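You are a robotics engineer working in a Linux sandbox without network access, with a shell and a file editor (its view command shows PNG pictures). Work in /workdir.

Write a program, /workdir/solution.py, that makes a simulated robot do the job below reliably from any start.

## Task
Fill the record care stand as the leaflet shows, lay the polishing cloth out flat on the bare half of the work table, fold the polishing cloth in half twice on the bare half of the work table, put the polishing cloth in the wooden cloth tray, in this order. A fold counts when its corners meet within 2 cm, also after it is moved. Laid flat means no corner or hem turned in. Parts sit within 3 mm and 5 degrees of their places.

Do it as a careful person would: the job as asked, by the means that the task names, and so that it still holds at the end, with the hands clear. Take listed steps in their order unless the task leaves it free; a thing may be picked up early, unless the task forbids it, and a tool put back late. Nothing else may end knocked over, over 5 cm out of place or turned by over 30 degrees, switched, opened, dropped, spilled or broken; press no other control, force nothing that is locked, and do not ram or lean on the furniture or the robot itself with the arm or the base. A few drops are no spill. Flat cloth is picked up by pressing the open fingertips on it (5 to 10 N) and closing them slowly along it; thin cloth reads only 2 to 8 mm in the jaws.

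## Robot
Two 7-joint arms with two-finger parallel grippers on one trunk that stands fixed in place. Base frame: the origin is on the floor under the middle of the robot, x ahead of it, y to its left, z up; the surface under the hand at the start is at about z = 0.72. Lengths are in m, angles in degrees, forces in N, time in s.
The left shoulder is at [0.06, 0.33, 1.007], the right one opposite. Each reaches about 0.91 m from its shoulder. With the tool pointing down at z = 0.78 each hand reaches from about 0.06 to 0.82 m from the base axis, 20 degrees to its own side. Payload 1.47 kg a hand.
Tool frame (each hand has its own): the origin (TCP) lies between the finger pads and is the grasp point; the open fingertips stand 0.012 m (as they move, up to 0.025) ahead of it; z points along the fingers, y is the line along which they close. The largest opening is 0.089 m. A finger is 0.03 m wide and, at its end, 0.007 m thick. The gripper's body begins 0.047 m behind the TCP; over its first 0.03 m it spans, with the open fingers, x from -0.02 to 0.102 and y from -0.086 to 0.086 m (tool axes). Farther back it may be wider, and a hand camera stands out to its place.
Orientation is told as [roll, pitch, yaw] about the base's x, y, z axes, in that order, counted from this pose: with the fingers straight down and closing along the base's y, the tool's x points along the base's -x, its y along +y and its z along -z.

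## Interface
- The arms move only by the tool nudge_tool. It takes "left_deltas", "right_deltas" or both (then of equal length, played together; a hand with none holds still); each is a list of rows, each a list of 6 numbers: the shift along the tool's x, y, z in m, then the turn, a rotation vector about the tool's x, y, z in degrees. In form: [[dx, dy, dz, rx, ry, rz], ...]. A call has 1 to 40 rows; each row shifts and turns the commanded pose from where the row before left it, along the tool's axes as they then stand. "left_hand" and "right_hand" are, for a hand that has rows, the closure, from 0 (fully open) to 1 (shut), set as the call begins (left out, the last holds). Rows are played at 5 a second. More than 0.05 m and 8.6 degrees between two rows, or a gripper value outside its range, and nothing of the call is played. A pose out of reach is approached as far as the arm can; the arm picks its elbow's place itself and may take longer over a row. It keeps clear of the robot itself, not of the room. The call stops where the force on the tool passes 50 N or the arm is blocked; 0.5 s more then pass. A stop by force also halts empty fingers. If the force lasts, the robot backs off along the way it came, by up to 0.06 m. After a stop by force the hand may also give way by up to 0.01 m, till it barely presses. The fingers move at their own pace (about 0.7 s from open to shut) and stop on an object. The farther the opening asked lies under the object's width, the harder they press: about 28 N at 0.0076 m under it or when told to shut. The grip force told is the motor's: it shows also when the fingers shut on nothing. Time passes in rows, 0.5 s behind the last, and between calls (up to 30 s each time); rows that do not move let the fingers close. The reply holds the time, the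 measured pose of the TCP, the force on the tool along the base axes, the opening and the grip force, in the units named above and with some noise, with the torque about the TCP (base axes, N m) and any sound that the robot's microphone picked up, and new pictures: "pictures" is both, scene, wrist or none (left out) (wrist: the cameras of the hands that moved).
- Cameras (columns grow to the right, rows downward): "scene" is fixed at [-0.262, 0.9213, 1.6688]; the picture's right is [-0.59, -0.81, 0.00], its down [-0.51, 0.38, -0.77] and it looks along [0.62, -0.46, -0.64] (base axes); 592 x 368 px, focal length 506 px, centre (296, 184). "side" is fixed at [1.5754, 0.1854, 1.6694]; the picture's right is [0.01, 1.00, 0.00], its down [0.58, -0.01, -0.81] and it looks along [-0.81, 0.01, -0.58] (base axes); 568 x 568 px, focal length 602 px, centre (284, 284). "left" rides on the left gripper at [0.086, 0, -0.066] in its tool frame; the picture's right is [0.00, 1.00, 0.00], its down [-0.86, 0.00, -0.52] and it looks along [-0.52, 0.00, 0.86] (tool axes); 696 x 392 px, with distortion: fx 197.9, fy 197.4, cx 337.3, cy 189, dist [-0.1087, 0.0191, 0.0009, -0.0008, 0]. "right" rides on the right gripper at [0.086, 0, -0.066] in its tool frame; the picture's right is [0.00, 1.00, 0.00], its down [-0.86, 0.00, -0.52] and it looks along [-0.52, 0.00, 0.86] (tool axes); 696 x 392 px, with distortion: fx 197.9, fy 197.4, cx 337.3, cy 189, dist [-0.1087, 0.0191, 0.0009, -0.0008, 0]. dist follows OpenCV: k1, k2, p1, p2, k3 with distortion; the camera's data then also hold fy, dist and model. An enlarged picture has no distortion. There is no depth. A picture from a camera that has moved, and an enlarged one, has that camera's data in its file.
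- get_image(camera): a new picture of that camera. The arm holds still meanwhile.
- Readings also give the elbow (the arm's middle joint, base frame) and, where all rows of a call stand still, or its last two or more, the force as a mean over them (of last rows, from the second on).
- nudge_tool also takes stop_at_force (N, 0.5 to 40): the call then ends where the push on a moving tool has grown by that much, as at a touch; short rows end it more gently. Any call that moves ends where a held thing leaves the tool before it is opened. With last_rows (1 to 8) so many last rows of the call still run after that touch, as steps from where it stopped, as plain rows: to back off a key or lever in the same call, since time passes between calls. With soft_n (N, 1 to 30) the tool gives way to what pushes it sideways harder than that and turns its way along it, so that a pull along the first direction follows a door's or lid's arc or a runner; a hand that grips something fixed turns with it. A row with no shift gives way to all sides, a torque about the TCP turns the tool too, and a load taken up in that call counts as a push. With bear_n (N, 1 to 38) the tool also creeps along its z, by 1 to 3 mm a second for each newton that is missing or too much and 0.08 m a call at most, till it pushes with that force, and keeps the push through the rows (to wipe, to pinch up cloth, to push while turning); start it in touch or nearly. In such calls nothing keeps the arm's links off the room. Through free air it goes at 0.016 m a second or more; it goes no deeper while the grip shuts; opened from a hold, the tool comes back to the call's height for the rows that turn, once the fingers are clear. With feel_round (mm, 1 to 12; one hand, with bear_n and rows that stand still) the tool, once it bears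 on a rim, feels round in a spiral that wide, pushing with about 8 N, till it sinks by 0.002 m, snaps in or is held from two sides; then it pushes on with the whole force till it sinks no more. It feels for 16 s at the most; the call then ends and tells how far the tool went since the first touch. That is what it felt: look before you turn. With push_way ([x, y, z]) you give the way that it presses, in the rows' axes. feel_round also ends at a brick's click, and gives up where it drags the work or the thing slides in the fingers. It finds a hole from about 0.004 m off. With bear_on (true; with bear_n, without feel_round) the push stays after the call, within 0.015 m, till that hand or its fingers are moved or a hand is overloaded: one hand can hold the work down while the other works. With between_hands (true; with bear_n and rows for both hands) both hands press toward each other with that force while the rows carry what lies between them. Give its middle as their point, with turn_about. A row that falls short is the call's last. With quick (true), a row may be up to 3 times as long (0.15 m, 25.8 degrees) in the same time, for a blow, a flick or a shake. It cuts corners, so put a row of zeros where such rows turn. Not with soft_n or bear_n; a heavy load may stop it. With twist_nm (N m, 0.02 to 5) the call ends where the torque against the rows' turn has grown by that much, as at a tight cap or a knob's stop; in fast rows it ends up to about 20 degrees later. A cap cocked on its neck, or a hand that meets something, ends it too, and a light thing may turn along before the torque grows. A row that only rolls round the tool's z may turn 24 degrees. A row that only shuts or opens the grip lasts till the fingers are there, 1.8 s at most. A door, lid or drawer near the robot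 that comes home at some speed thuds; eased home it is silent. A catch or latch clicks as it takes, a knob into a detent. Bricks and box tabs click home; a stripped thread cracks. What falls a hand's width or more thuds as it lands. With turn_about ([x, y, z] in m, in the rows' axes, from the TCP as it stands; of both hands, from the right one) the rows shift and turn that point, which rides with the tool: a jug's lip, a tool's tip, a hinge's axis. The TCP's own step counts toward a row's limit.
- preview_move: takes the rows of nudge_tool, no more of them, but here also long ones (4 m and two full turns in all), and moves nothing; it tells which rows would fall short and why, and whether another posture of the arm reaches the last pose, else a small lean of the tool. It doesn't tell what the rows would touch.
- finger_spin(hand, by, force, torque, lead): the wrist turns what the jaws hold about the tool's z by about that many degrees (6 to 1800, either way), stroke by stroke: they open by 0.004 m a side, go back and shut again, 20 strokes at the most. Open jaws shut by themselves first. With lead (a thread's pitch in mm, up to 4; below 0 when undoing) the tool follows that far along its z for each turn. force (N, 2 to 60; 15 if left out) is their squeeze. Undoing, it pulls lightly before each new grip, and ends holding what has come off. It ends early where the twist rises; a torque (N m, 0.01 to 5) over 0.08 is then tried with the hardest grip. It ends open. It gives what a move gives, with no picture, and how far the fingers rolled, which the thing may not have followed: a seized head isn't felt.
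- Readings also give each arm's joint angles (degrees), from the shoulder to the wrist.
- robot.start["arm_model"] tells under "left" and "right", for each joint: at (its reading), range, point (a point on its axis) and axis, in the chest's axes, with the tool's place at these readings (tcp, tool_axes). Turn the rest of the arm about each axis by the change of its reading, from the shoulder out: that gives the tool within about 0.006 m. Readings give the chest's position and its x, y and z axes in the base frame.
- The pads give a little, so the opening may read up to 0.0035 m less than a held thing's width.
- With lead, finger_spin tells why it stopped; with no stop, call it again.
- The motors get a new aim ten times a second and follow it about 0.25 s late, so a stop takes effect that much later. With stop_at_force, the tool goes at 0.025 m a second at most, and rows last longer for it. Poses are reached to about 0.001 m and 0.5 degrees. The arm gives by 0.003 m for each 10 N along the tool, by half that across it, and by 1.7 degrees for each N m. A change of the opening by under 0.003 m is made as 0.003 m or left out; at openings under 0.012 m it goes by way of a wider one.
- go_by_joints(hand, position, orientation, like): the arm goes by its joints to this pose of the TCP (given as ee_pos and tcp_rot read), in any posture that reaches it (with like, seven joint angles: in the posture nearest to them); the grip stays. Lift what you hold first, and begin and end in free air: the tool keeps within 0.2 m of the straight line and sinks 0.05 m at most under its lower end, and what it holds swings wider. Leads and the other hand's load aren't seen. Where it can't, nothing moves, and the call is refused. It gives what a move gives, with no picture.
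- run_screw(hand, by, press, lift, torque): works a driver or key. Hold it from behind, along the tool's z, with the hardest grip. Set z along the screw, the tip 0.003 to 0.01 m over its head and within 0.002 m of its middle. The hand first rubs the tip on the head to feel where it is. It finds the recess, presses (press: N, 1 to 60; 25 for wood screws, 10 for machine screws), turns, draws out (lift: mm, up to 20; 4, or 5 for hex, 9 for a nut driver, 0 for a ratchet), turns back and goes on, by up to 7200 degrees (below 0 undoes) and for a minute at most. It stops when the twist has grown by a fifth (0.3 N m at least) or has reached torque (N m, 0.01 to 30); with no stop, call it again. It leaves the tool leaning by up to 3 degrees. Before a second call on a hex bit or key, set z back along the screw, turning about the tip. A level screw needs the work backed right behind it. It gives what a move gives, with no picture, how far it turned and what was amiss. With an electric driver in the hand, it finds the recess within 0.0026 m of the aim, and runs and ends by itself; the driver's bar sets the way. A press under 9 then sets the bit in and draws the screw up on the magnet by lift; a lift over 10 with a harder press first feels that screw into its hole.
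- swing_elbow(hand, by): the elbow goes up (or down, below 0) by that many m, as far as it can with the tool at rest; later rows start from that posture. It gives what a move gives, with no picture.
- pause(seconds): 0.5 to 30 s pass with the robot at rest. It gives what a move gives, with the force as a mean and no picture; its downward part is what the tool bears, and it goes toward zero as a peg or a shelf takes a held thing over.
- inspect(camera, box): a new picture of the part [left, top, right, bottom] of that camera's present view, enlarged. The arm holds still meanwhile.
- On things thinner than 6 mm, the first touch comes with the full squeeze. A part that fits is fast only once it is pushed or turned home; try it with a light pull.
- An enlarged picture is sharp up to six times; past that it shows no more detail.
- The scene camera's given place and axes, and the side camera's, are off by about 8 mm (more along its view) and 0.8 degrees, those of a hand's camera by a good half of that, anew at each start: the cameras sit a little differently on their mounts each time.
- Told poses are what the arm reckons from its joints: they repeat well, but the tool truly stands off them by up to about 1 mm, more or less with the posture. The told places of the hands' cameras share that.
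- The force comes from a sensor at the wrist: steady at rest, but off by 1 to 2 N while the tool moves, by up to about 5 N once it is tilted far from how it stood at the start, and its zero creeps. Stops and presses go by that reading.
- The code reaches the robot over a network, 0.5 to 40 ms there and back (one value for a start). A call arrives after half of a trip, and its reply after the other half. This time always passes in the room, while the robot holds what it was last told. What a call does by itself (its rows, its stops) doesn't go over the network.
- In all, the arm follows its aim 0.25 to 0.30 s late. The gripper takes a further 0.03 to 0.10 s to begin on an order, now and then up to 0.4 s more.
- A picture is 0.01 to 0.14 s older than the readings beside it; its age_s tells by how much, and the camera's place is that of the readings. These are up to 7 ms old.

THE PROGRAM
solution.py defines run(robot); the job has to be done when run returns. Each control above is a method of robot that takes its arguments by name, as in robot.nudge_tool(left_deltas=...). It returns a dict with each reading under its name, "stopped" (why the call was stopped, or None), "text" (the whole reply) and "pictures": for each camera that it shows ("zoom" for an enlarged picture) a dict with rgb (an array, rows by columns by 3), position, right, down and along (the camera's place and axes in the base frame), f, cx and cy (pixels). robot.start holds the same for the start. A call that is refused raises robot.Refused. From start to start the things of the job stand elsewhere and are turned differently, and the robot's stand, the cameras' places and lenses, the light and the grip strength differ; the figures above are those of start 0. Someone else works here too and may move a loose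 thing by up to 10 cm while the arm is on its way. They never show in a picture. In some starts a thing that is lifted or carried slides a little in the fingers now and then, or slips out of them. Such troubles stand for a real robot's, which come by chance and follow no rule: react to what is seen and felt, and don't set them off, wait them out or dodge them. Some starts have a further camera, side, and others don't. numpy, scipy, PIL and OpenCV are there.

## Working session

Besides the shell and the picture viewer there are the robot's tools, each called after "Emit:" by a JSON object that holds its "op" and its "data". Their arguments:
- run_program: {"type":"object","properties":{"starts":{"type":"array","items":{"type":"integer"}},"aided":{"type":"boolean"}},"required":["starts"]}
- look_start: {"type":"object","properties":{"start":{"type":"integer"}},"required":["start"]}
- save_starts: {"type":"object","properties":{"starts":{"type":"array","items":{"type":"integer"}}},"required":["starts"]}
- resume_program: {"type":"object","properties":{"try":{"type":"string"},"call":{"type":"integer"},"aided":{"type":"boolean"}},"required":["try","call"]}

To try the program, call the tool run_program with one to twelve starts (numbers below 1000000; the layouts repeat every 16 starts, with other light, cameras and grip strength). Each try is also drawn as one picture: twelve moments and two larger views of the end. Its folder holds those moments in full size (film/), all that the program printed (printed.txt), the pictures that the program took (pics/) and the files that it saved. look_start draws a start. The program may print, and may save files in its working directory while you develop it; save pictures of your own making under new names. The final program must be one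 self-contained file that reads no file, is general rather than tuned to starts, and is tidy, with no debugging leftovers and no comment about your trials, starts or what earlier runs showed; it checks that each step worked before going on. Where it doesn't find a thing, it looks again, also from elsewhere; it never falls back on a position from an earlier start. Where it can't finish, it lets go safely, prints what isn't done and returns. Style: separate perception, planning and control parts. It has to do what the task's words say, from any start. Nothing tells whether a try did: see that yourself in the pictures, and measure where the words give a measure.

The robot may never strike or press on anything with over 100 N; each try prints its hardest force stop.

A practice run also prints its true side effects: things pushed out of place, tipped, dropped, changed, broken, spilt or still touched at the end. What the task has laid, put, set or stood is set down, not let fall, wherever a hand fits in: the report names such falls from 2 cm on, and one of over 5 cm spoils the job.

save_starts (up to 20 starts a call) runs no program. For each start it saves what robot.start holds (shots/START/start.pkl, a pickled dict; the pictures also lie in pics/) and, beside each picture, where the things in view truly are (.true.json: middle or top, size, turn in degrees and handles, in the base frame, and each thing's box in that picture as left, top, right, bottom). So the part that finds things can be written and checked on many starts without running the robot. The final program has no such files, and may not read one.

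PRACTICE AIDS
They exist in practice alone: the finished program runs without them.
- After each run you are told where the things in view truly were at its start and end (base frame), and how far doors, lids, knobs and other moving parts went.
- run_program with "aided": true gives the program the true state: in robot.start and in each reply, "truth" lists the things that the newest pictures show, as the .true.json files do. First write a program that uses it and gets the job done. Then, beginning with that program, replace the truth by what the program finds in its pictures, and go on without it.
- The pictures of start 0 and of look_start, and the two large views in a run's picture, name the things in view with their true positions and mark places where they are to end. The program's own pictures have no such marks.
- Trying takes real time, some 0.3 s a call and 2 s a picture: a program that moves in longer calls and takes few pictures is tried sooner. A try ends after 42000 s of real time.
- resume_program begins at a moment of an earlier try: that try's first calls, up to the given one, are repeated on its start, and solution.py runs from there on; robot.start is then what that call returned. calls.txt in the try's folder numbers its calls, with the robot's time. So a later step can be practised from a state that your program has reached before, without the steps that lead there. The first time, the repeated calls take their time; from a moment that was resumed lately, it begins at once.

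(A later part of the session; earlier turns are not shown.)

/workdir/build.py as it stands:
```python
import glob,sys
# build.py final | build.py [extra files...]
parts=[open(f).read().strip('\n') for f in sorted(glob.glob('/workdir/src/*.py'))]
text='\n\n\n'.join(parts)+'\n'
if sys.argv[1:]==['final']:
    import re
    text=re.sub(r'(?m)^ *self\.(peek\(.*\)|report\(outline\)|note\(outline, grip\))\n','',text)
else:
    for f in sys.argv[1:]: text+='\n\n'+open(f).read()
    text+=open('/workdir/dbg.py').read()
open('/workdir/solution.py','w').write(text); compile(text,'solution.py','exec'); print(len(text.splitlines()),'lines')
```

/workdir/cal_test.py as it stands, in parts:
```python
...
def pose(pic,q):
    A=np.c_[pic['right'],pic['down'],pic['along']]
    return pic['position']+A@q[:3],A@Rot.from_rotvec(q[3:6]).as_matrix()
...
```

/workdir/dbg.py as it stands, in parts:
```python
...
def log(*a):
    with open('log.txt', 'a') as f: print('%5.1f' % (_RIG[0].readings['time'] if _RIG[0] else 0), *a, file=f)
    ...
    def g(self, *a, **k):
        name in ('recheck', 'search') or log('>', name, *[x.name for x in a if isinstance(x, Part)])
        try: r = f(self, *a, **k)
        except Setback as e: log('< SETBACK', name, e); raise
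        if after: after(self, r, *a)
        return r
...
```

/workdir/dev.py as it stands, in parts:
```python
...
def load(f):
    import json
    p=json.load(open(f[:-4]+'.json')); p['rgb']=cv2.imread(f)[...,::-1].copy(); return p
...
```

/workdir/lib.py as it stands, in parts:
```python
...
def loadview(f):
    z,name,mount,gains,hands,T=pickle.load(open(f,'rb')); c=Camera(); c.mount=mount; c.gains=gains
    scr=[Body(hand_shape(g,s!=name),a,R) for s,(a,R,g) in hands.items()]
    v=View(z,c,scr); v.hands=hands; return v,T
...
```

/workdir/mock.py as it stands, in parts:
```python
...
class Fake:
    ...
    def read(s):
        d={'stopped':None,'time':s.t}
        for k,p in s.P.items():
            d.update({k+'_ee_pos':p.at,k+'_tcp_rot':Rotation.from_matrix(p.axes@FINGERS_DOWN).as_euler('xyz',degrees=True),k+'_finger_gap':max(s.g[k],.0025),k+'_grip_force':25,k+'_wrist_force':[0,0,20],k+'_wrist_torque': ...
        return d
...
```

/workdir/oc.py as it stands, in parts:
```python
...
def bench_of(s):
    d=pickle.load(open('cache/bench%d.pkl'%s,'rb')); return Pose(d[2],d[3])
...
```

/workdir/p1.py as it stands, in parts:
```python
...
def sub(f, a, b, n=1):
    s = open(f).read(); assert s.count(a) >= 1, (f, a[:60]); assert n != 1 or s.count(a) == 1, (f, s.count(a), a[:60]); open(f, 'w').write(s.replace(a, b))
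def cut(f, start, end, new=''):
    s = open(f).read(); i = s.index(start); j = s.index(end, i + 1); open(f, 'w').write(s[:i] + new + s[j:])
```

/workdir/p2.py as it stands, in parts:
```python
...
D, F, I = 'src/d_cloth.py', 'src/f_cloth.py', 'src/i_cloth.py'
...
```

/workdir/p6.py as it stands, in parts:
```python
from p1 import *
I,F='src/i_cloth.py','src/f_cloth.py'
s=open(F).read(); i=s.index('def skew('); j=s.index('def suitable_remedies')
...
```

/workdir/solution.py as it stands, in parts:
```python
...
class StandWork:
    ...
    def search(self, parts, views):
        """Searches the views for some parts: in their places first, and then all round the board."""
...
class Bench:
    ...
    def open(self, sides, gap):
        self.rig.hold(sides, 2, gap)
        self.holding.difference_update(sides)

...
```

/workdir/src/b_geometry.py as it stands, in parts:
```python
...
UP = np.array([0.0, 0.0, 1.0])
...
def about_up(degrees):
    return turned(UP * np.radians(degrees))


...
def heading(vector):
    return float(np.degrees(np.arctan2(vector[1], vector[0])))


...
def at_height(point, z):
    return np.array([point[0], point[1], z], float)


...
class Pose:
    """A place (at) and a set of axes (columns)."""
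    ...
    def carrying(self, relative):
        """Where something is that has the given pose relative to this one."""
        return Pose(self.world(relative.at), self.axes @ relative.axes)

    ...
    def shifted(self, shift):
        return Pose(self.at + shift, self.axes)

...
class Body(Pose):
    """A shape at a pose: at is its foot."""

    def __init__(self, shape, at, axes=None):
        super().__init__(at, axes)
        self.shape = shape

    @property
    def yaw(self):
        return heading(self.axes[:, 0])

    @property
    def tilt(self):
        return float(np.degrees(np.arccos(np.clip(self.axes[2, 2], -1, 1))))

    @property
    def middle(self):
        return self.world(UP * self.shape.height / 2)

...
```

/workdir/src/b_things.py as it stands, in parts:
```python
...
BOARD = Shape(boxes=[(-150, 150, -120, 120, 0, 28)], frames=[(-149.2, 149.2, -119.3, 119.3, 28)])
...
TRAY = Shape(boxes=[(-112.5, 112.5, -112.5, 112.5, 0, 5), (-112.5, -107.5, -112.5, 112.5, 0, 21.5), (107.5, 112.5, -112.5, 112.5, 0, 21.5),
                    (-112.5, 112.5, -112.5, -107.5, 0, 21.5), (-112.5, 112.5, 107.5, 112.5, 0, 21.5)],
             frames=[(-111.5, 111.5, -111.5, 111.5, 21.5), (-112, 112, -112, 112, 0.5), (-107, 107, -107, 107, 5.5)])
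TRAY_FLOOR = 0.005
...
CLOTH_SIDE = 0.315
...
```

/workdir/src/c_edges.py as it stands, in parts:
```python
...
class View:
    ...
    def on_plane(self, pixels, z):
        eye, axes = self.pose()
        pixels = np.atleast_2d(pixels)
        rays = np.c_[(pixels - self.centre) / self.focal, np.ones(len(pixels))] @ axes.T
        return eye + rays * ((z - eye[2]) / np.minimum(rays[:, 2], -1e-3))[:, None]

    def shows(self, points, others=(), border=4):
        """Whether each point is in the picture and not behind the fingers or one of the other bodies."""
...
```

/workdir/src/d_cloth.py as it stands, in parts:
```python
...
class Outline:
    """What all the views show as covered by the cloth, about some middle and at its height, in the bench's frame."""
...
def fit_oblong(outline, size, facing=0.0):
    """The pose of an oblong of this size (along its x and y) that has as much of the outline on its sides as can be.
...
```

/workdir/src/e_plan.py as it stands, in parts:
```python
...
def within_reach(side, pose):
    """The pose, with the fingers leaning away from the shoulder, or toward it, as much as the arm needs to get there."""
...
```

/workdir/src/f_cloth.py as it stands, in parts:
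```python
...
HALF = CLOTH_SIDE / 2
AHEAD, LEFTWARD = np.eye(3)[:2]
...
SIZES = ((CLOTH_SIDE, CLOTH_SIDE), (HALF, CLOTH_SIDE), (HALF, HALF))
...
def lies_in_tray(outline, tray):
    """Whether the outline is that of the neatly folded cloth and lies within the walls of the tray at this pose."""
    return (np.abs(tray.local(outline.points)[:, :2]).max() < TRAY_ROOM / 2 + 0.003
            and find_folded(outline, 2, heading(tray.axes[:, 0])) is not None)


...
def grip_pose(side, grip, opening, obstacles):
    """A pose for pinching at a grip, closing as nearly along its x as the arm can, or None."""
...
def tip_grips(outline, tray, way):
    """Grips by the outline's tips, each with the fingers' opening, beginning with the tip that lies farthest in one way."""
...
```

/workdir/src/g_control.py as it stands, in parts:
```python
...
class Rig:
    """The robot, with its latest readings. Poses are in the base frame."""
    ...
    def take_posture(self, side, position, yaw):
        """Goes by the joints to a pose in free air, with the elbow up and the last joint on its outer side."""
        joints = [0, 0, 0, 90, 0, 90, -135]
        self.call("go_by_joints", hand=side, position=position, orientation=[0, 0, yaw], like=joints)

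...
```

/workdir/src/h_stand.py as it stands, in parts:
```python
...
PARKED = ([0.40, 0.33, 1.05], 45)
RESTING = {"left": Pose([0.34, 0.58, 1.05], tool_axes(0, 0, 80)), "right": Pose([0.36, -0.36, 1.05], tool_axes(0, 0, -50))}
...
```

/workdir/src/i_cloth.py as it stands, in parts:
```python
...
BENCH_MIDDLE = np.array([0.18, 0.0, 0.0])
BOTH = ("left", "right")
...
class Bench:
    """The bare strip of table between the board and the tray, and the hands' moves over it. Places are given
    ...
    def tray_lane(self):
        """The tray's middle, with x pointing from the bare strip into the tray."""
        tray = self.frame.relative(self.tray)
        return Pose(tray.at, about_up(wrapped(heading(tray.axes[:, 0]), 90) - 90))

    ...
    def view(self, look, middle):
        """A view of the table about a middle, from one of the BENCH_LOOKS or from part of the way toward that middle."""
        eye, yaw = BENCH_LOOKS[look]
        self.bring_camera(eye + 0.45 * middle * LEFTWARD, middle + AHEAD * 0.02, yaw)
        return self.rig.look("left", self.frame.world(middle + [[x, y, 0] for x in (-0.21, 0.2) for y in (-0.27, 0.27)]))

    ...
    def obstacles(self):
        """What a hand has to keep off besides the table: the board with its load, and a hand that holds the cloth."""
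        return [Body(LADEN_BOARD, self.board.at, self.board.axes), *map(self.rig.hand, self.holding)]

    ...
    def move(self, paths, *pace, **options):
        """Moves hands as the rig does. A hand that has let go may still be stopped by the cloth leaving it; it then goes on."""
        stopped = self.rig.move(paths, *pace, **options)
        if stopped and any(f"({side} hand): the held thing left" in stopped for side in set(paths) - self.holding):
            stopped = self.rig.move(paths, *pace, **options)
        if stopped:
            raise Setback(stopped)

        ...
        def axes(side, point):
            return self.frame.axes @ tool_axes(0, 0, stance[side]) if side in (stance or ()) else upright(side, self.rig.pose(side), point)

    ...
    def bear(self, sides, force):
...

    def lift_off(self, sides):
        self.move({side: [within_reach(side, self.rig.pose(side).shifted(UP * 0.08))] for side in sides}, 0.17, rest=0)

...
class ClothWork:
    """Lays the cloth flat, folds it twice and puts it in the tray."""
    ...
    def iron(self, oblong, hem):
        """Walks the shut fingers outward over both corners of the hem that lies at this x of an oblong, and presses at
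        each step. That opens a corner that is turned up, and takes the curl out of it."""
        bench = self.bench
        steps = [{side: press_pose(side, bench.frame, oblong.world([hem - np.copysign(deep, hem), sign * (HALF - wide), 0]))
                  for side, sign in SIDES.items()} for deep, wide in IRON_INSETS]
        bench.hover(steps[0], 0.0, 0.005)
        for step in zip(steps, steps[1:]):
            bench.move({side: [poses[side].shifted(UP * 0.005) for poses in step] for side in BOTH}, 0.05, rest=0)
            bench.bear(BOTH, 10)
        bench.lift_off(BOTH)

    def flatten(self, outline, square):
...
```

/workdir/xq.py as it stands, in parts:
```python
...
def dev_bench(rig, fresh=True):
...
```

```bash
cd /workdir; cat src/h_stand.py
```

```text
# ======================================================================================
# The job, step 1: filling the stand
# ======================================================================================

PARKED = ([0.40, 0.33, 1.05], 45)
RESTING = {"left": Pose([0.34, 0.58, 1.05], tool_axes(0, 0, 80)), "right": Pose([0.36, -0.36, 1.05], tool_axes(0, 0, -50))}
FIRST_LOOKS = (([0.34, 0.36, 1.13], 30), ([0.36, 0.55, 1.13], 15), ([0.36, 0.15, 1.13], 60), ([0.48, 0.40, 1.16], 90))
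BOARD_LOOKS = (([-0.17, -0.13, 0.35], 30), ([-0.19, 0.14, 0.35], 20), ([0.0, 0.08, 0.34], 150), ([-0.03, -0.16, 0.33], 95))
IN_HAND_SPREAD = np.array([0.003, 0.003, 0.003, 0.05, 0.05, 0.02])


@dataclass
class Load:
    """A part in the hand: its grasp, where it came from and its pose in the tool's frame. as_seen is that
    pose as a picture alone told it when the part was taken, and merit the evidence for it."""
    part: Part
    grasp: Grasp
    origin: Pose
    in_hand: Pose
    as_seen: Pose
    merit: float

    def tool_for(self, place):
        """The pose of the tool that has the part at a place."""
        return place.carrying(self.in_hand.inverse())


class StandWork:
    """Finds the board, the stand and the parts, and puts the parts in their places with the left hand."""

    side = "left"

    def __init__(self, rig):
        self.rig = rig
        self.board = self.stand = self.load = None
        self.loose = {}
        self.seated = set()

    # ---- what is where ----

    def other_parts(self, but=None):
        places = {**self.loose, **{part: self.seat(part) for part in self.seated}}
        return [body for part, body in places.items() if part is not but]

    def things(self, but=None):
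        return [self.stand, *self.other_parts(but)]

    def obstacles(self, but=None):
        return [Body(LEAFLET, self.stand.at, self.stand.axes), *self.things(but)]

    def seat(self, part):
        return Body(part.shape, self.stand.world([*part.seat, STAND_FLOOR]), self.stand.axes)

    def note(self, part, body):
        """Notes that a part was seen as body, or that its place isn't known (None)."""
        self.loose.pop(part, None)
        self.seated.discard(part)
        if body is None:
            return
        seat = self.seat(part)
        if apart(body.at, seat.at) < 0.003 and (part.is_round or abs(wrapped(body.yaw - seat.yaw, 180)) < 4):
            self.seated.add(part)
        else:
            self.loose[part] = body

    def floor_under(self, point):
        """The height of what is under a point: the stand's plate, the board or the table."""
        for body, level in ((self.stand, BOARD_Z + STAND_FLOOR), (self.board, BOARD_Z)):
            if body.distance(at_height(point, body.at[2] + 0.003)[None])[0] < 0:
                return level
        return TABLE_Z

    # ---- looking ----

    def look_at_board(self, offset, turn, half=0.16):
        """A view of the board from a camera place given in the board's frame."""
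        middle, eye = at_height(self.board.at, BOARD_Z), self.board.world(offset)
        self.travel(look_pose(self.side, eye, middle, yaw_for(self.side, eye, turn)), WIDEST_GAP)
        return self.rig.look(self.side, np.vstack([around(middle, half), around(self.board.world([0.085, 0.03, 0.11]), 0.06)]))

    def find_stand(self):
        """Finds the board, the stand and the parts, and with them how the hand's camera sits."""
        camera, enough = self.rig.cameras[self.side], 0.6 - 0.035 * len(self.seated)
        mount = camera.mount
        self.stand, self.loose, self.seated = None, {}, set()
        for eye, turn in FIRST_LOOKS:
            eye = np.array(eye)
            self.travel(look_pose(self.side, eye, np.array([0.6, eye[1], BOARD_Z]), yaw_for(self.side, eye, turn)), WIDEST_GAP)
            self.board = find_board(self.rig.look(self.side))
            if self.board is None:
                continue
            view = self.rig.look(self.side, around(at_height(self.board.at, BOARD_Z), 0.16))
            balance_colours(view, self.board)
            if sight_stand(view, self.board, 0.75 * enough) is None:
                continue
            views = [self.look_at_board(*look) for look in BOARD_LOOKS]
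            found = settle_stand(views, self.board, enough)
            if found:
                self.board, self.stand = found
                self.search(PARTS, views)
                return
            camera.mount = mount
        raise Unfinished("the record care stand wasn't found")

    def follow_stand(self, views):
        """Brings the stand's place up to date, with a new search if the views don't show it near the old one."""
        stand = locate(views, [self.stand], 0.004, self.other_parts(), 0.4)
        if stand is None:
            self.find_stand()
        else:
            self.stand = stand
        return stand is not None

    def search(self, parts, views):
        """Searches the views for some parts: in their places first, and then all round the board."""
        for part in parts:
            self.note(part, locate(views, [self.seat(part)], 0.002, self.things(part), 0.45))
        for part in parts:
            turns = [0] if part.is_round else range(-90, 90, 6)
            for level in (BOARD_Z, BOARD_Z + STAND_FLOOR, TABLE_Z):
                if part not in self.seated and part not in self.loose:
                    guesses = [Body(part.shape, at_height(self.board.at, level), about_up(self.stand.yaw + turn)) for turn in turns]
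                    self.note(part, locate(views, guesses, 0.26, self.things(), 0.5, possible=lambda body: self.floor_under(body.at) == level))

    def find_part(self, part):
        """Looks for a part from one side after another."""
        views = []
        for look in (*BOARD_LOOKS[::-1], ([-0.22, 0.0, 0.42], 25)):
            views.append(self.look_at_board(*look, half=0.22))
            if len(views) >= 2 and self.follow_stand(views[-2:]):
                self.search([part], views[-2:])
            if part in self.seated or part in self.loose:
                return
        raise Setback(f"the {part.name} isn't to be seen")

    def close_view(self, body):
        return self.rig.look(self.side, np.vstack([body.skin(0.02), body.skin(0.02) * 1.25 - body.middle * 0.25, around(body.at, 0.04)]))

    def recheck(self, part, body, reach):
        """Notes the part where a close look shows it near body, or else forgets it. Returns what was seen."""
        seen = locate([self.close_view(body)], [body], reach, self.things(part), 0.38)
        self.note(part, seen)
        return seen

    def seen_in_hand(self, view, body, others):
        """The held body's pose in the tool's frame as the view alone tells it, and the evidence for that."""
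        body = fit(body, view, others, IN_HAND_SPREAD, (0.005, 0.004, 0.003, 0.002, 0.0015, 0.001, 0.001))
        return self.rig.pose(self.side).relative(body), evidence(view, body, others)

    # ---- moving ----

    def travel(self, goal, gap=None):
        """Goes to goal over all that stands about; a load is carried low and slowly."""
        skin = hand_shape(max(self.rig.gap(self.side), gap or 0)).skin(0.015)
        obstacles = [TABLE]
        if self.stand is not None:
            obstacles += [self.board, *self.things(self.load and self.load.part)]
        if self.load:
            skin = np.vstack([skin, self.load.in_hand.world(self.load.part.shape.skin(0.008))])
        path = route(self.side, self.rig.pose(self.side), goal, skin, obstacles, 0.010 if self.load else 0.025)
        stopped = self.rig.move({self.side: path}, 0.12 if self.load else 0.2, None if gap is None else {self.side: gap})
        if stopped:
            raise Setback(stopped)

    def rise(self, height):
        self.rig.move({self.side: [self.rig.pose(self.side).shifted(UP * height)]}, 0.08)

    def is_holding(self):
        return self.load is not None and self.rig.gap(self.side) > 0.006 + max(self.load.grasp.width - 0.012, 0)

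    # ---- handling a part ----

    def pick(self, part):
        """Takes a part, having made sure from close by that it is still there."""
        for _ in range(3):
            body = self.loose[part]
            grasp = plan_grasp(self.side, part, body, self.seat(part), self.obstacles(part))
            if grasp is None:
                raise Setback(f"there is no room to take the {part.name}")
            rise = part.shape.height - grasp.pose.at[2] + 0.045
            self.travel(body.carrying(grasp.pose).shifted(UP * rise), grasp.opening)
            seen = self.recheck(part, body, 0.016)
            if seen is None:
                raise Setback(f"the {part.name} isn't where it was")
            if part in self.seated:
                raise Setback(f"the {part.name} sits in its place already")
            if apart(seen.at, body.at) < 0.005:
                break
        else:
            raise Setback(f"the {part.name} doesn't stay where it is seen")
        origin = Pose(seen.at, body.axes if part.is_round else seen.axes)
        goal = origin.carrying(grasp.pose)
        if self.rig.move({self.side: [goal.shifted(UP * (rise - 0.012)), goal]}, 0.05, stop_at_force=4):
            raise Setback(f"the fingers met something on the way to the {part.name}")
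        self.rig.hold([self.side], 4, grasp.width - 0.012)
        if not -0.005 < self.rig.gap(self.side) - grasp.width < 0.003:
            raise Setback(f"the {part.name} isn't between the fingers")
        view, others = self.close_view(seen), self.things(part)
        held = seen.put(origin)
        held = fit(held, view, others, LEVEL_SPREAD * [1, 1, 1, 1, 1, not part.is_round])
        in_hand = self.rig.pose(self.side).relative(held)
        self.load = Load(part, grasp, origin, in_hand, *self.seen_in_hand(view, held, others))
        self.note(part, None)

    def note_slide(self, view):
        """Brings the load's pose in the hand up to date if the view clearly shows that it has slid."""
        load, others = self.load, self.things()
        expected = self.seat(load.part).put(self.rig.pose(self.side).carrying(load.as_seen))
        unmoved = evidence(view, expected, others)
        seen, merit = self.seen_in_hand(view, expected, others)
        if unmoved < 0.6 * load.merit and merit > max(0.75 * load.merit, unmoved + 0.2):
            load.in_hand = seen.carrying(load.as_seen.relative(load.in_hand))
            load.as_seen = seen

    def aim(self):
        """Looks at the held part and at its place. Returns the tool's pose that has the part seated."""
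        part = self.load.part
        held = self.seat(part).put(self.rig.pose(self.side).carrying(self.load.in_hand))
        view = self.rig.look(self.side, np.vstack([held.skin(0.02), around(self.seat(part).at, 0.06)]))
        if not self.is_holding():
            raise Setback(f"the {part.name} has slipped out")
        self.note_slide(view)
        others = [held, *self.other_parts()]
        stand = fit(self.stand, view, others, searches=(0.003, 0.002, 0.0015, 0.001))
        if evidence(view, stand, others) < 0.17:
            raise Setback("the stand isn't where it was")
        self.stand = stand
        return self.load.tool_for(self.seat(part))

    def insert(self, goal):
        """Lowers the load into its place, feeling for it if it lands on the rim. Returns whether it is home."""
        def is_home():
            return self.rig.pose(self.side).at[2] < goal.at[2] + 0.0025

        above = goal.shifted(UP * (self.load.part.depth + 0.004))
        self.rig.move({self.side: [above]}, 0.04, rest=1)
        self.rig.settle(self.side, above)
        self.rig.move({self.side: [goal.shifted(UP * -0.003)]}, 0.012, rest=0, stop_at_force=3)
        if not is_home() and self.is_holding():
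            down = [float(way) for way in -UP @ self.rig.pose(self.side).axes]
            self.rig.hold([self.side], 4, bear_n=6, feel_round=3, push_way=down)
        return is_home()

    def let_go(self):
        load, self.load = self.load, None
        self.rig.hold([self.side], 3, max(load.grasp.release, self.rig.gap(self.side) + 0.006))
        self.rise(load.part.shape.height - load.grasp.pose.at[2] + 0.045)

    def put_in(self, part):
        self.pick(part)
        for _ in range(3):
            self.travel(self.load.tool_for(self.seat(part)).shifted(UP * (part.depth + 0.014)))
            if self.insert(self.aim()):
                self.let_go()
                self.recheck(part, self.seat(part), 0.002)
                return
        raise Setback(f"the {part.name} doesn't go into its place")

    def back_off(self):
        """After a setback: sets down what is held where it came from, and lifts the hand clear."""
        if self.is_holding():
            goal = self.load.tool_for(self.load.origin)
            try:
                self.travel(goal.shifted(UP * 0.02))
            except Setback:
                pass
        if self.is_holding():
            self.rig.move({self.side: [self.rig.pose(self.side).shifted(UP * -0.06)]}, 0.025, rest=0, stop_at_force=3)
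            self.let_go()
        elif self.rig.pose(self.side).at[2] < 0.9:
            self.rig.hold([self.side], 2, min(self.rig.gap(self.side) + 0.006, WIDEST_GAP))
            self.rise(0.06)
        self.load = None

    def fill(self):
        """Puts the parts in, in the leaflet's order, and checks at the end that they all sit."""
        self.rig.move({"right": [RESTING["right"]]})
        self.rig.take_posture(self.side, *PARKED)
        self.find_stand()
        for _ in range(3):
            for part in PARTS:
                self.see_to(part)
            views = [self.look_at_board(*look) for look in BOARD_LOOKS[::3]]
            if self.follow_stand(views):
                self.search(PARTS, views)
            if len(self.seated) == len(PARTS):
                return
        raise Unfinished("not all parts stay in their places in the stand")

    def see_to(self, part):
        trouble = f"the {part.name} doesn't sit in its place"
        for _ in range(7):
            try:
                if part not in self.seated and part not in self.loose:
                    self.find_part(part)
                if part in self.seated:
                    return
                self.put_in(part)
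            except Setback as setback:
                trouble = str(setback)
                self.back_off()
                self.note(part, None)
        raise Unfinished(trouble)
```

```bash
cd /workdir; timeout 560 python mock2.py 099 2>&1 | cut -c1-420
```

```text
100 169:flatten 189:fold_first 209:iron 217:iron 241:settle+unfold 257:settle+unfold 267:settle+unfold 283:settle+unfold
101 183:fold_first 202:straighten 210:straighten 218:straighten 240:straighten 248:straighten 256:straighten 277:straighten
102 205:flatten+iron 224:iron 232:straighten 240:iron 248:iron 271:settle+unfold 287:settle+unfold 296:settle+unfold 312:unfold+!the cloth is ou
103 180:flatten 200:fold_first 219:iron 227:iron 252:settle+unfold 268:settle+unfold 278:settle+unfold 294:unfold+!the cloth is ou
106 171:flatten+iron 190:iron 198:iron 207:iron 231:settle+unfold 247:settle+unfold 256:settle+unfold 272:unfold+!the cloth is ou
109 198:flatten 228:flatten 249:flatten 260:flatten 276:flatten 308:flatten+iron 326:iron 334:iron 358:settle+unfold 374:settle+unfold 383:settle+unfold 399:unfold+unfold
110 261:flatten 281:flatten 293:flatten+iron 312:iron 320:straighten 328:iron 336:straighten
111 172:flatten 205:flatten 226:flatten+iron 245:iron 253:iron 276:settle+unfold 292:settle+unfold 301:settle+unfold 317:unfold+unfold
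96 144:flatten 178:flatten 225:flatten 234:flatten+iron 253:iron 261:iron 283:settle+unfold 299:settle+unfold 308:settle+unfold 324:unfold+!the cloth is ou
97 186:flatten 206:fold_first 226:iron 234:iron 258:straighten 267:iron 275:iron 300:settle+unfold 316:settle+unfold 325:settle+unfold 341:unfold+!the cloth is ou
98 161:flatten 194:flatten 214:flatten 223:flatten 271:flatten 280:flatten 300:flatten+swing_round 345:flatten
99 302:flatten 348:fold_first
```

```bash
cd /workdir; python build.py final; python - <<'E'
import ast,re
s=open('solution.py').read(); t=ast.parse(s)
names=set()
for n in ast.walk(t):
    if isinstance(n,(ast.FunctionDef,ast.ClassDef)): names.add(n.name)
for n in t.body:
    if isinstance(n,ast.Assign):
        for x in ast.walk(n.targets[0]):
            if isinstance(x,ast.Name): names.add(x.id)
for n in sorted(names):
    if len(re.findall(r'\b'+n+r'\b',s))<2 and not n.startswith('__'): print('unused',n)
# unused args / locals
for f in ast.walk(t):
    if isinstance(f,ast.FunctionDef):
        used={x.id for x in ast.walk(f) if isinstance(x,ast.Name) and isinstance(x.ctx,ast.Load)}
        st={x.id for x in ast.walk(f) if isinstance(x,ast.Name) and isinstance(x.ctx,ast.Store)}|{a.arg for a in f.args.args}
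        u=st-used-{'self','_'}
        if u: print(f.name,u)
attrs={}
for x in ast.walk(t):
    if isinstance(x,ast.Attribute): attrs.setdefault(x.attr,set()).add(type(x.ctx).__name__)
print('stored only',[a for a,c in attrs.items() if c=={'Store'}])
print(max(map(len,s.splitlines())), [l for l in s.splitlines() if re.search(r'peek|report|\bopen\(|truth|log\(',l)])
E
```

```text
2302 lines
unused on_plane
unused tilt
stored only []
148 ['        self.tones = cv2.GaussianBlur(np.log(self.rgb + 25.0), (0, 0), 0.8)', '    red, green, blue = np.moveaxis(np.log(cv2.GaussianBlur(view.rgb, (0, 0), 1.0) + 4.0), -1, 0)', '        shade = inside * np.log(self.plan.of(self.view, self.view.rgb[..., :2].mean(axis=-1)) + 4.0)', '    def open(self, sides, gap):', '        self.open(sides, gap)', '        bench.open(BOTH, 0.018)', '        bench.open(BOTH, 0.018)']
```

```bash
cd /workdir; cat > t10.py <<'E'
from mock import *
import re
for s in (100,102,103,106,109,111,96,97):
    d='runs/099_start%d'%s; L=open(d+'/log.txt').read().split('\n'); n=0
    for l in L:
        m=re.search(r' #(\d+)',l)
        if m: n=int(m.group(1))
        if 'SEEN f2' in l: last=n
    v,T=loadview(f'{d}/v{last:03d}.pkl'); fr=bench_of(s); D=pickle.load(open('cache/bench%d.pkl'%s,'rb'))
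    f=Fake(); rig=Rig(f); b=Bench(rig,Body(BOARD,D[0],D[1])); b.frame=fr; b.tray=Body(TRAY,D[4],D[5])
    lane=b.tray_lane(); o=Outline([v],fr,at_height(lane.at,TRAY_FLOOR+.0065))
    tail=fit_oblong(o,SIZES[2],heading(lane.axes[:,0])).axes@(LEFTWARD-AHEAD)
    G=tip_grips(o,lane,tail)
    print(s,'area %.2f'%(o.area/CLOTH_SIDE**2),lies_in_tray(o,lane),'tray',b.tray.at[:2],[((g.at[:2]*1000).round().tolist(),op,grip_pose('right',fr.carrying(g),op,b.obstacles()) is not None) for g,op in G][:4])
E
python t10.py; grep -n "def on_plane" -A8 src/*.py; grep -n "on_plane\|\.tilt" *.py | head
```

```text
100 area 0.26 True tray [ 0.57 -0.26] [([205.0, -263.0], 0.038, True), ([197.0, -272.0], 0.05, True), ([99.0, -261.0], 0.038, True), ([108.0, -270.0], 0.05, True)]
102 area 0.26 True tray [ 0.62 -0.22] [([183.0, -301.0], 0.038, True), ([175.0, -310.0], 0.05, True), ([78.0, -309.0], 0.038, True), ([87.0, -316.0], 0.05, True)]
103 area 0.26 True tray [ 0.62 -0.26] [([200.0, -288.0], 0.038, True), ([192.0, -297.0], 0.05, True), ([94.0, -291.0], 0.038, True), ([103.0, -299.0], 0.05, True)]
106 area 0.26 True tray [ 0.52 -0.29] [([198.0, -279.0], 0.038, True), ([190.0, -288.0], 0.05, True), ([93.0, -286.0], 0.038, True), ([102.0, -294.0], 0.05, True)]
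109 area 0.26 True tray [ 0.46 -0.29] [([183.0, -277.0], 0.038, True), ([175.0, -286.0], 0.05, True), ([79.0, -282.0], 0.038, True), ([88.0, -290.0], 0.05, True)]
111 area 0.26 True tray [ 0.61 -0.28] [([189.0, -280.0], 0.038, True), ([180.0, -288.0], 0.05, True), ([83.0, -276.0], 0.038, True), ([92.0, -285.0], 0.05, True)]
96 area 0.26 True tray [ 0.52 -0.17] [([203.0, -310.0], 0.038, True), ([194.0, -318.0], 0.05, True), ([100.0, -298.0], 0.038, True), ([107.0, -308.0], 0.05, True)]
97 area 0.26 True tray [ 0.62 -0.3 ] [([201.0, -292.0], 0.038, True), ([192.0, -300.0], 0.05, True), ([193.0, -399.0], 0.038, True), ([185.0, -390.0], 0.05, True)]
src/c_edges.py:41:    def on_plane(self, pixels, z):
src/c_edges.py-42-        eye, axes = self.pose()
src/c_edges.py-43-        pixels = np.atleast_2d(pixels)
src/c_edges.py-44-        rays = np.c_[(pixels - self.centre) / self.focal, np.ones(len(pixels))] @ axes.T
src/c_edges.py-45-        return eye + rays * ((z - eye[2]) / np.minimum(rays[:, 2], -1e-3))[:, None]
src/c_edges.py-46-
src/c_edges.py-47-    def shows(self, points, others=(), border=4):
src/c_edges.py-48-        """Whether each point is in the picture and not behind the fingers or one of the other bodies."""
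src/c_edges.py-49-        pixels = self.project(points)
solution.py:388:    def on_plane(self, pixels, z):
solution_090.py:387:    def on_plane(self, pixels, z):
```

```bash
cd /workdir; python - <<'E'
from p1 import *
cut('src/c_edges.py','    def on_plane(','    def shows(')
cut('src/b_geometry.py','    @property\n    def tilt(','    @property\n    def middle(')
E
ls cache/bench{3,14,30,13}.pkl; cat > e3.py <<'E'
def run(robot):
    rig = Rig(robot); rig.move({"right": [RESTING['right']]}); rig.take_posture("left", *PARKED)
    b = dev_bench(rig, False); c = ClothWork(rig, b)
    b.view(0, BENCH_MIDDLE)
    c.iron(Pose([0.095, 0, 0]), -HALF / 2)
    c.iron(Pose([0.18, 0, 0], about_up(4)), HALF)
E
python build.py xp.py xq.py e3.py
```

```text
cache/bench13.pkl
cache/bench3.pkl
cache/bench30.pkl
2537 lines
ls: cannot access 'cache/bench14.pkl': No such file or directory
```

Emit:
{"op": "run_program", "data": {"starts": [3,30], "aided": true}}

```text
start 3: the program ran to its end; ended at 42 s after 25 calls; force stops 0; side effects: none; picture: runs/101_start3/film.png
truly, at the start (base frame, m): record wash bottle middle [0.63, 0.565, 0.8], turned -90.0 degrees; stylus fluid vial middle [0.55, 0.385, 0.78], turned -90.0 degrees; record weight middle [0.625, 0.48, 0.766], turned -90.0 degrees; single adaptor middle [0.548, 0.446, 0.754], turned -90.0 degrees; velvet record brush middle [0.547, 0.546, 0.763], turned -86.0 degrees; bubble level middle [0.62, 0.395, 0.757], turned -90.0 degrees; polishing cloth middle [0.654, 0.184, 0.742], its own corners [[0.674, 0.163, 0.721], [0.736, 0.118, 0.725], [0.65, 0.224, 0.721], [0.549, 0.206, 0.721]], 21% lying open; bare half of the work table top [0.75, 0.41, 0.72], turned -90.0 degrees; tray top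 [0.617, -0.22, 0.725], turned -90.0 degrees; wooden cloth tray middle [0.617, -0.22, 0.731], turned -90.0 degrees; cream care board middle [0.665, 0.48, 0.734], turned -90.0 degrees
truly, at the end (base frame, m): record wash bottle middle [0.63, 0.565, 0.8], turned -90.0 degrees; stylus fluid vial middle [0.55, 0.385, 0.78], turned -90.0 degrees; record weight middle [0.625, 0.48, 0.766], turned -90.0 degrees; single adaptor middle [0.548, 0.446, 0.754], turned -90.0 degrees; velvet record brush middle [0.547, 0.546, 0.763], turned -86.0 degrees; bubble level middle [0.62, 0.395, 0.757], turned -90.0 degrees; polishing cloth middle [0.654, 0.184, 0.742], its own corners [[0.674, 0.163, 0.721], [0.736, 0.118, 0.725], [0.65, 0.224, 0.721], [0.549, 0.206, 0.721]], 21% lying open; bare half of the work table top [0.75, 0.41, 0.72], turned -90.0 degrees; tray top [0.617, -0.22, 0.725], turned -90.0 degrees; leaflet middle [0.95, 0.368, 0.853], turned -90.0 degrees; record care stand middle [0.75, 0.48, 0.76], turned -90.0 degrees; badge die slide middle [1.009, -0.09, 0.742], slid to 0.0 (shut 0.0, open 0.1); badge press plunger middle [1.02, -0.09, 0.857], slid to -0.0 (shut 0.0, open 0.031); cream care board middle [0.665, 0.48, 0.734], turned -90.0 degrees; pin badge middle [0.848, -0.26, 0.727], turned -97.0 degrees; wooden cloth tray middle [0.617, -0.22, 0.731], turned -90.0 degrees
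truly, parts that move: badge die slide slides from 0 (shut) to 100 (open) mm: 0 at the start, 0 to 0 on the way, 0 at the end; badge press plunger slides from 0 (shut) to 31 (open) mm: -0 at the start, -0 to -0 on the way, -0 at the end

start 30: the program ran to its end; ended at 44 s after 25 calls; force stops 0; side effects: none; picture: runs/101_start30/film.png
truly, at the start (base frame, m): record wash bottle middle [0.48, 0.615, 0.8], turned -90.0 degrees; stylus fluid vial middle [0.4, 0.435, 0.78], turned -90.0 degrees; record weight middle [0.475, 0.53, 0.766], turned -90.0 degrees; single adaptor middle [0.398, 0.496, 0.754], turned -90.0 degrees; velvet record brush middle [0.397, 0.596, 0.763], turned -86.0 degrees; bubble level middle [0.47, 0.445, 0.757], turned -90.0 degrees; polishing cloth middle [0.504, 0.235, 0.742], its own corners [[0.524, 0.213, 0.721], [0.586, 0.168, 0.725], [0.5, 0.274, 0.721], [0.398, 0.256, 0.721]], 21% lying open; bare half of the work table top [0.6, 0.46, 0.72], turned -90.0 degrees; tray top [0.468, -0.133, 0.725], turned -97.0 degrees; cream care board middle [0.515, 0.53, 0.734], turned -90.0 degrees; record care stand middle [0.6, 0.53, 0.76], turned -90.0 degrees; wooden cloth tray middle [0.468, -0.133, 0.731], turned -97.0 degrees; leaflet middle [0.807, 0.34, 0.853], turned -95.0 degrees; badge press plunger middle [0.87, -0.04, 0.857], slid to -0.0 (shut 0.0, open 0.031)
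truly, at the end (base frame, m): record wash bottle middle [0.48, 0.615, 0.8], turned -90.0 degrees; stylus fluid vial middle [0.4, 0.435, 0.78], turned -90.0 degrees; record weight middle [0.475, 0.53, 0.766], turned -90.0 degrees; single adaptor middle [0.398, 0.496, 0.754], turned -90.0 degrees; velvet record brush middle [0.397, 0.596, 0.763], turned -86.0 degrees; bubble level middle [0.47, 0.445, 0.757], turned -90.0 degrees; polishing cloth middle [0.504, 0.235, 0.742], its own corners [[0.524, 0.213, 0.721], [0.586, 0.168, 0.725], [0.5, 0.274, 0.721], [0.398, 0.256, 0.721]], 21% lying open; bare half of the work table top [0.6, 0.46, 0.72], turned -90.0 degrees; tray top [0.468, -0.133, 0.725], turned -97.0 degrees; leaflet middle [0.807, 0.34, 0.853], turned -95.0 degrees; record care stand middle [0.6, 0.53, 0.76], turned -90.0 degrees; cream care board middle [0.515, 0.53, 0.734], turned -90.0 degrees; badge die slide middle [0.859, -0.04, 0.742], slid to 0.0 (shut 0.0, open 0.1); badge press plunger middle [0.87, -0.04, 0.857], slid to -0.0 (shut 0.0, open 0.031); pin badge middle [0.698, -0.209, 0.727], turned -97.0 degrees; wooden cloth tray middle [0.468, -0.133, 0.731], turned -97.0 degrees
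truly, parts that move: badge press plunger slides from 0 (shut) to 31 (open) mm: -0 at the start, -0 to -0 on the way, -0 at the end; badge die slide slides from 0 (shut) to 100 (open) mm: 0 at the start, 0 to 0 on the way, 0 at the end
```

```bash
cd /workdir; for d in runs/101*; do echo $d; sed -n '/> iron/,$p' $d/log.txt | cut -c1-210; done
```

```text
runs/101_start3
 11.9 > iron
 16.3 #5 nudge 19 {'left_hand': 1.0, 'right_hand': 1.0} l [536.6 259.1 779.8] [ 0.1 -0.3 89.7] gap 0.0 g23 F[-0.1 -0.2  0.1] r [538.1  -2.7 778.8] [  0.1  -0.2 -90.4] gap 0.0 g23 F[ 0.4 -0.2  0.2] 
 17.0 #6 nudge 1  l [536.6 258.6 774. ] [ 0.1  0.2 90.1] gap 0.0 g22 F[ 0.1 -0.1  0.2] r [536.5  -1.3 774.1] [  0.    0.1 -90. ] gap 0.0 g22 F[1.1 0.4 0.5] 
 18.8 #7 nudge 6  l [536.6 256.8 749.3] [-0.3 -0.3 90.1] gap 0.0 g23 F[-0.2  0.2 -0.1] r [536.   -1.6 749.4] [  0.   0. -90.] gap 0.0 g22 F[ 0.1 -0.1  0.5] 
 20.3 #8 nudge 5  l [509.4 262.1 749.2] [ 0.1  0.2 89.6] gap 0.0 g23 F[ 0.1 -0.1  0. ] r [508.5  -5.7 749.1] [  0.    0.1 -90. ] gap 0.0 g23 F[ 0.1 -0.3 -0.2] 
 21.2 #9 nudge 2 {'bear_n': 10} l [509.7 262.5 744.3] [ 0.1  0.1 89.7] gap 0.0 g23 F[-1.8  0.   6.5] r [509.1  -5.5 744.5] [  0.1   0.  -90. ] gap 0.0 g22 F[-2.4 -2.2  6.9] 
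 22.5 #10 nudge 4  l [500.7 272.5 746.3] [ 0.2  0.2 89.6] gap 0.0 g22 F[0.1 0.  0.1] r [499.9 -16.  745.5] [  0.    0.1 -90.1] gap 0.0 g23 F[0.3 0.1 0.4] 
 23.5 #11 nudge 2 {'bear_n': 10} l [500.8 272.2 743.9] [ 0.1  0.  89.7] gap 0.0 g23 F[-5.9  1.  14.5] r [499.9 -16.  744.4] [  0.1   0.  -90.1] gap 0.0 g23 F[-4.1 -3.4 11.9] 
 24.8 #12 nudge 4  l [492.5 279.5 744.1] [ 0.   0.  90.2] gap 0.0 g22 F[ 0.8 -1.   2. ] r [492.8 -21.8 744.5] [  0.2   0.1 -90. ] gap 0.0 g23 F[1.2 1.7 3.1] 
 25.7 #13 nudge 2 {'bear_n': 10} l [492.5 279.6 744. ] [ 0.   0.  90.3] gap 0.0 g23 F[-3.9 -0.5 12.6] r [492.7 -21.8 744.4] [  0.2   0.1 -90. ] gap 0.0 g22 F[-1.6 -0.1 10.8] 
 27.2 #14 nudge 5  l [492.1 279.4 819.2] [ 0.   0.  90.2] gap 0.0 g23 F[-0.1  0.3 -0.5] r [492.3 -23.1 818.8] [  0.    0.1 -90.1] gap 0.0 g23 F[ 0.1  0.2 -0.1] 
 27.2 > iron
 29.8 #15 nudge 10 {'left_hand': 1.0, 'right_hand': 1.0} l [747.8 264.8 779.2] [-0.1  0.1 89.9] gap 0.0 g22 F[0. 0. 0.] r [757.8   4.2 778.6] [ 20.   -0.2 -90.3] gap 0.0 g23 F[ 0.3 -0.2  0.3] 
 30.5 #16 nudge 1  l [748.4 264.8 774.8] [-0.1  0.1 89.9] gap 0.0 g23 F[-0.1  0.1 -0.1] r [757.6   6.7 775.4] [ 20.   -0.2 -90.3] gap 0.0 g23 F[ 0.3 -0.1  0.3] 
 32.2 #17 nudge 6  l [748.5 264.4 748.8] [-0.1  0.1 89.9] gap 0.0 g22 F[ 0.  -0.3  0. ] r [757.5   6.  750.5] [ 19.9   0.4 -89.8] gap 0.0 g23 F[0.2 0.6 0.4] 
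 33.8 #18 nudge 5  l [774.3 271.  750.3] [-2.5 -0.3 89.8] gap 0.0 g23 F[ 0.1 -0.1 -0.2] r [782.7   2.5 749.9] [ 26.8  -0.4 -90.3] gap 0.0 g23 F[ 0.5 -0.3  0.4] 
 34.7 #19 nudge 2 {'bear_n': 10} l [774.9 271.3 744. ] [-2.6 -0.3 89.8] gap 0.0 g22 F[-0.4  0.5  2.6] r [787.2   2.5 743.9] [ 26.8  -0.3 -90.4] gap 0.0 g23 F[-0.4 -0.9  2.8] 
 35.6 #20 nudge 2 {'bear_n': 10} l [775.5 271.4 744. ] [-2.7 -0.1 89.6] gap 0.0 g22 F[-4.2  0.4  8.1] r [789.2   3.7 743.8] [ 27.2   0.  -90.2] gap 0.0 g23 F[-3.4 -1.1  7. ] 
 37.1 #21 nudge 5  l [780.1 280.5 744. ] [-5.  0. 90.] gap 0.0 g22 F[-0.8 -0.8  2.2] r [790.8  -6.2 743.8] [ 28.6  -0.4 -90.2] gap 0.0 g23 F[0.  0.2 0.7] 
 38.0 #22 nudge 2 {'bear_n': 10} l [781.2 280.6 743.9] [-5.1  0.  90. ] gap 0.0 g23 F[-5.  -0.3  9.2] r [794.   -5.6 743.6] [ 29.    0.  -90.1] gap 0.0 g22 F[-1.6 -0.1  5.2] 
 39.4 #23 nudge 4  l [788.3 290.3 744. ] [-5.8 -0.1 90. ] gap 0.0 g22 F[-0.4 -0.2  0.8] r [799.  -13.9 744.5] [ 30.5  -0.3 -90.2] gap 0.0 g23 F[ 0.4 -0.2  0.8] 
 40.3 #24 nudge 2 {'bear_n': 10} l [789.1 290.1 743.9] [-6.  -0.1 89.9] gap 0.0 g23 F[-5.4  0.8  9.2] r [803.4 -12.7 743.3] [ 31.    0.  -90.1] gap 0.0 g22 F[-3.2 -0.8  6.6] 
 41.8 #25 nudge 5  l [789.1 289.8 816.6] [-5.8 -0.1 90.1] gap 0.0 g23 F[ 0.1  0.1 -0.2] r [803.4 -14.  816.9] [ 30.7  -0.2 -90.1] gap 0.0 g22 F[ 0.  -0.3  0.3] 
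 41.8 done real 96
runs/101_start30
 12.5 > iron
 17.2 #5 nudge 20 {'left_hand': 1.0, 'right_hand': 1.0} l [387.7 332.  779.8] [-0.1  0.  89.6] gap 0.0 g18 F[0.3 0.2 0.2] r [387.2  69.  776.5] [ -0.4  -0.4 -90.5] gap 0.0 g18 F[-0.5 -0.1 -0.3] 
 18.0 #6 nudge 1  l [387.2 330.4 774.5] [ 0.2 -0.4 90.1] gap 0.0 g18 F[ 0.   0.  -0.1] r [386.3  71.1 774.6] [  0.1  -0.2 -90. ] gap 0.0 g17 F[-0.1 -0.3 -0.3] 
 19.9 #7 nudge 6  l [386.8 329.8 749.1] [-0.1  0.  89.6] gap 0.0 g18 F[ 0.3 -0.2  0.1] r [385.9  72.1 749.2] [  0.2   0.4 -90. ] gap 0.0 g18 F[-0.2  0.  -0.5] 
 21.5 #8 nudge 5  l [359.5 335.5 749.2] [-0.1  0.  89.6] gap 0.0 g18 F[0.3 0.  0.2] r [359.9  66.2 749.6] [  0.   -0.2 -90.5] gap 0.0 g18 F[-0.3  0.  -0.1] 
 22.5 #9 nudge 2 {'bear_n': 10} l [360.  335.8 744.7] [-0.1  0.  89.6] gap 0.0 g18 F[-4.9  0.7 13.4] r [359.9  66.7 744.6] [  0.1   0.  -90.5] gap 0.0 g18 F[-1.6 -2.6  7.4] 
 23.9 #10 nudge 4  l [350.9 344.6 745.7] [ 0.   0.  90.2] gap 0.0 g18 F[0.3 0.2 0. ] r [350.1  56.5 745.5] [  0.1   0.  -90. ] gap 0.0 g18 F[ 0.  -0.2 -0.1] 
 24.9 #11 nudge 2 {'bear_n': 10} l [351.  344.3 744.5] [ 0.   0.  90.1] gap 0.0 g18 F[-7.1  1.6 23.6] r [350.4  56.8 744.5] [ -0.2  -0.1 -90. ] gap 0.0 g18 F[-4.1 -6.4 14.8] 
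 26.3 #12 nudge 4  l [343.5 351.3 744.6] [-0.2  0.  90.1] gap 0.0 g18 F[ 1.9 -1.4  3.4] r [342.9  50.7 744.4] [  0.1   0.1 -90. ] gap 0.0 g18 F[1.2 1.4 2.6] 
 27.3 #13 nudge 2 {'bear_n': 10} l [343.4 351.4 744.6] [-0.2  0.1 90.1] gap 0.0 g18 F[-2.6 -1.9 15.4] r [342.8  50.7 744.4] [  0.2   0.1 -90.1] gap 0.0 g18 F[-0.1 -0.3 10.5] 
 28.9 #14 nudge 5  l [342.5 352.7 821.4] [ 0.   0.2 90.1] gap 0.0 g18 F[0.  0.3 0.1] r [341.7  49.6 819.4] [  0.   0. -90.] gap 0.0 g18 F[-0.2 -0.1 -0.2] 
 28.9 > iron
 31.8 #15 nudge 11 {'left_hand': 1.0, 'right_hand': 1.0} l [599.1 336.5 778.4] [-0.1  0.  89.6] gap 0.0 g18 F[0.1 0.5 0.2] r [616.4  77.  778.7] [ -0.1   0.  -90.1] gap 0.0 g18 F[ 0.   0.  -0.3] 
 32.6 #16 nudge 1  l [599.3 336.9 774.9] [-0.1  0.  89.6] gap 0.0 g18 F[0.1 0.3 0.1] r [617.1  78.5 774.7] [  0.    0.  -90.6] gap 0.0 g18 F[ 0.   0.  -0.1] 
 34.4 #17 nudge 6  l [598.5 336.9 748.8] [-0.1  0.  90.1] gap 0.0 g18 F[0.4 0.3 0.5] r [616.   78.8 748.7] [  0.    0.  -90.1] gap 0.0 g18 F[-0.1 -0.3 -0.4] 
 36.0 #18 nudge 5  l [625.6 344.  749.2] [ 0.4  0.3 90.1] gap 0.0 g17 F[ 0.   0.  -0.1] r [641.6  75.2 749.4] [  2.2   0.  -90. ] gap 0.0 g18 F[-0.1  0.  -0.6] 
 37.0 #19 nudge 2 {'bear_n': 10} l [625.9 343.9 745.1] [ 0.3  0.1 90.2] gap 0.0 g18 F[-3.  -0.3  7.3] r [642.8  75.7 744.5] [  2.3   0.  -90. ] gap 0.0 g18 F[-1.6 -1.   4.1] 
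 38.0 #20 nudge 2 {'bear_n': 10} l [625.9 343.8 745. ] [ 0.1  0.1 89.8] gap 0.0 g18 F[-4.1  0.  10.3] r [643.3  76.  744.5] [  2.4   0.1 -90. ] gap 0.0 g18 F[-2.7 -1.8  7.9] 
 39.4 #21 nudge 4  l [633.3 352.1 745. ] [ 0.3  0.1 89.7] gap 0.0 g18 F[-2.  -2.   5.1] r [651.2  67.1 744.4] [  2.7   0.  -89.9] gap 0.0 g18 F[-1.9  0.7  2.6] 
 40.4 #22 nudge 2 {'bear_n': 10} l [633.5 352.2 745. ] [ 0.3  0.1 89.7] gap 0.0 g18 F[-5.3 -2.6 10.4] r [651.4  67.2 744.4] [  2.8   0.  -89.9] gap 0.0 g18 F[-4.4 -1.2  8. ] 
 41.9 #23 nudge 4  l [640.4 363.  745. ] [-0.1  0.  90.2] gap 0.0 g18 F[-1.4 -1.4  3.7] r [660.6  58.7 744.3] [  2.7   0.  -90.4] gap 0.0 g18 F[-0.9  0.4  1.9] 
 42.9 #24 nudge 2 {'bear_n': 10} l [640.4 363.  745. ] [-0.2  0.  90.2] gap 0.0 g18 F[-4.3 -1.3 10.3] r [660.6  58.7 744.3] [  2.8   0.  -90.4] gap 0.0 g18 F[-4.3 -2.1  8.5] 
 44.5 #25 nudge 5  l [641.6 362.5 820.4] [-0.2 -0.1 90.2] gap 0.0 g18 F[ 0.3  0.2 -0.3] r [660.1  59.2 817.9] [  2.7   0.  -90.4] gap 0.0 g18 F[-0.2 -0.3 -0.6] 
 44.5 done real 105
```

```bash
cd /workdir; python - <<'E'
from p1 import *
I='src/i_cloth.py'
sub(I,'''    def lift_off(self, sides):
        self.move({side: [within_reach(side, self.rig.pose(side).shifted(UP * 0.08))]''','''    def lift_off(self, sides, height=0.08):
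        self.move({side: [within_reach(side, self.rig.pose(side).shifted(UP * height))]''')
sub(I,'''            bench.bear(BOTH, 10)
''','''            bench.bear(BOTH, 10)
            bench.lift_off(BOTH, 0.012)
''')
E
python build.py xp.py xq.py e3.py
```

```text
2538 lines
```

Emit:
{"op": "run_program", "data": {"starts": [3], "aided": true}}

```text
start 3: the program ran to its end; ended at 49 s after 33 calls; force stops 0; side effects: none; picture: runs/102_start3/film.png
truly, at the start (base frame, m): record wash bottle middle [0.63, 0.565, 0.8], turned -90.0 degrees; stylus fluid vial middle [0.55, 0.385, 0.78], turned -90.0 degrees; record weight middle [0.625, 0.48, 0.766], turned -90.0 degrees; single adaptor middle [0.548, 0.446, 0.754], turned -90.0 degrees; velvet record brush middle [0.547, 0.546, 0.763], turned -86.0 degrees; bubble level middle [0.62, 0.395, 0.757], turned -90.0 degrees; polishing cloth middle [0.654, 0.184, 0.742], its own corners [[0.674, 0.163, 0.721], [0.736, 0.118, 0.725], [0.65, 0.224, 0.721], [0.549, 0.206, 0.721]], 21% lying open; bare half of the work table top [0.75, 0.41, 0.72], turned -90.0 degrees; tray top [0.617, -0.22, 0.725], turned -90.0 degrees; wooden cloth tray middle [0.617, -0.22, 0.731], turned -90.0 degrees; cream care board middle [0.665, 0.48, 0.734], turned -90.0 degrees
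truly, at the end (base frame, m): record wash bottle middle [0.63, 0.565, 0.8], turned -90.0 degrees; stylus fluid vial middle [0.55, 0.385, 0.78], turned -90.0 degrees; record weight middle [0.625, 0.48, 0.766], turned -90.0 degrees; single adaptor middle [0.548, 0.446, 0.754], turned -90.0 degrees; velvet record brush middle [0.547, 0.546, 0.763], turned -86.0 degrees; bubble level middle [0.62, 0.395, 0.757], turned -90.0 degrees; polishing cloth middle [0.654, 0.184, 0.742], its own corners [[0.674, 0.163, 0.721], [0.736, 0.118, 0.725], [0.65, 0.224, 0.721], [0.549, 0.206, 0.721]], 21% lying open; bare half of the work table top [0.75, 0.41, 0.72], turned -90.0 degrees; tray top [0.617, -0.22, 0.725], turned -90.0 degrees; leaflet middle [0.95, 0.368, 0.853], turned -90.0 degrees; record care stand middle [0.75, 0.48, 0.76], turned -90.0 degrees; badge press plunger middle [1.02, -0.09, 0.857], slid to -0.0 (shut 0.0, open 0.031); badge die slide middle [1.009, -0.09, 0.742], slid to 0.0 (shut 0.0, open 0.1); cream care board middle [0.665, 0.48, 0.734], turned -90.0 degrees; pin badge middle [0.848, -0.26, 0.727], turned -97.0 degrees; wooden cloth tray middle [0.617, -0.22, 0.731], turned -90.0 degrees
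truly, parts that move: badge die slide slides from 0 (shut) to 100 (open) mm: 0 at the start, 0 to 0 on the way, 0 at the end; badge press plunger slides from 0 (shut) to 31 (open) mm: -0 at the start, -0 to -0 on the way, -0 at the end
```

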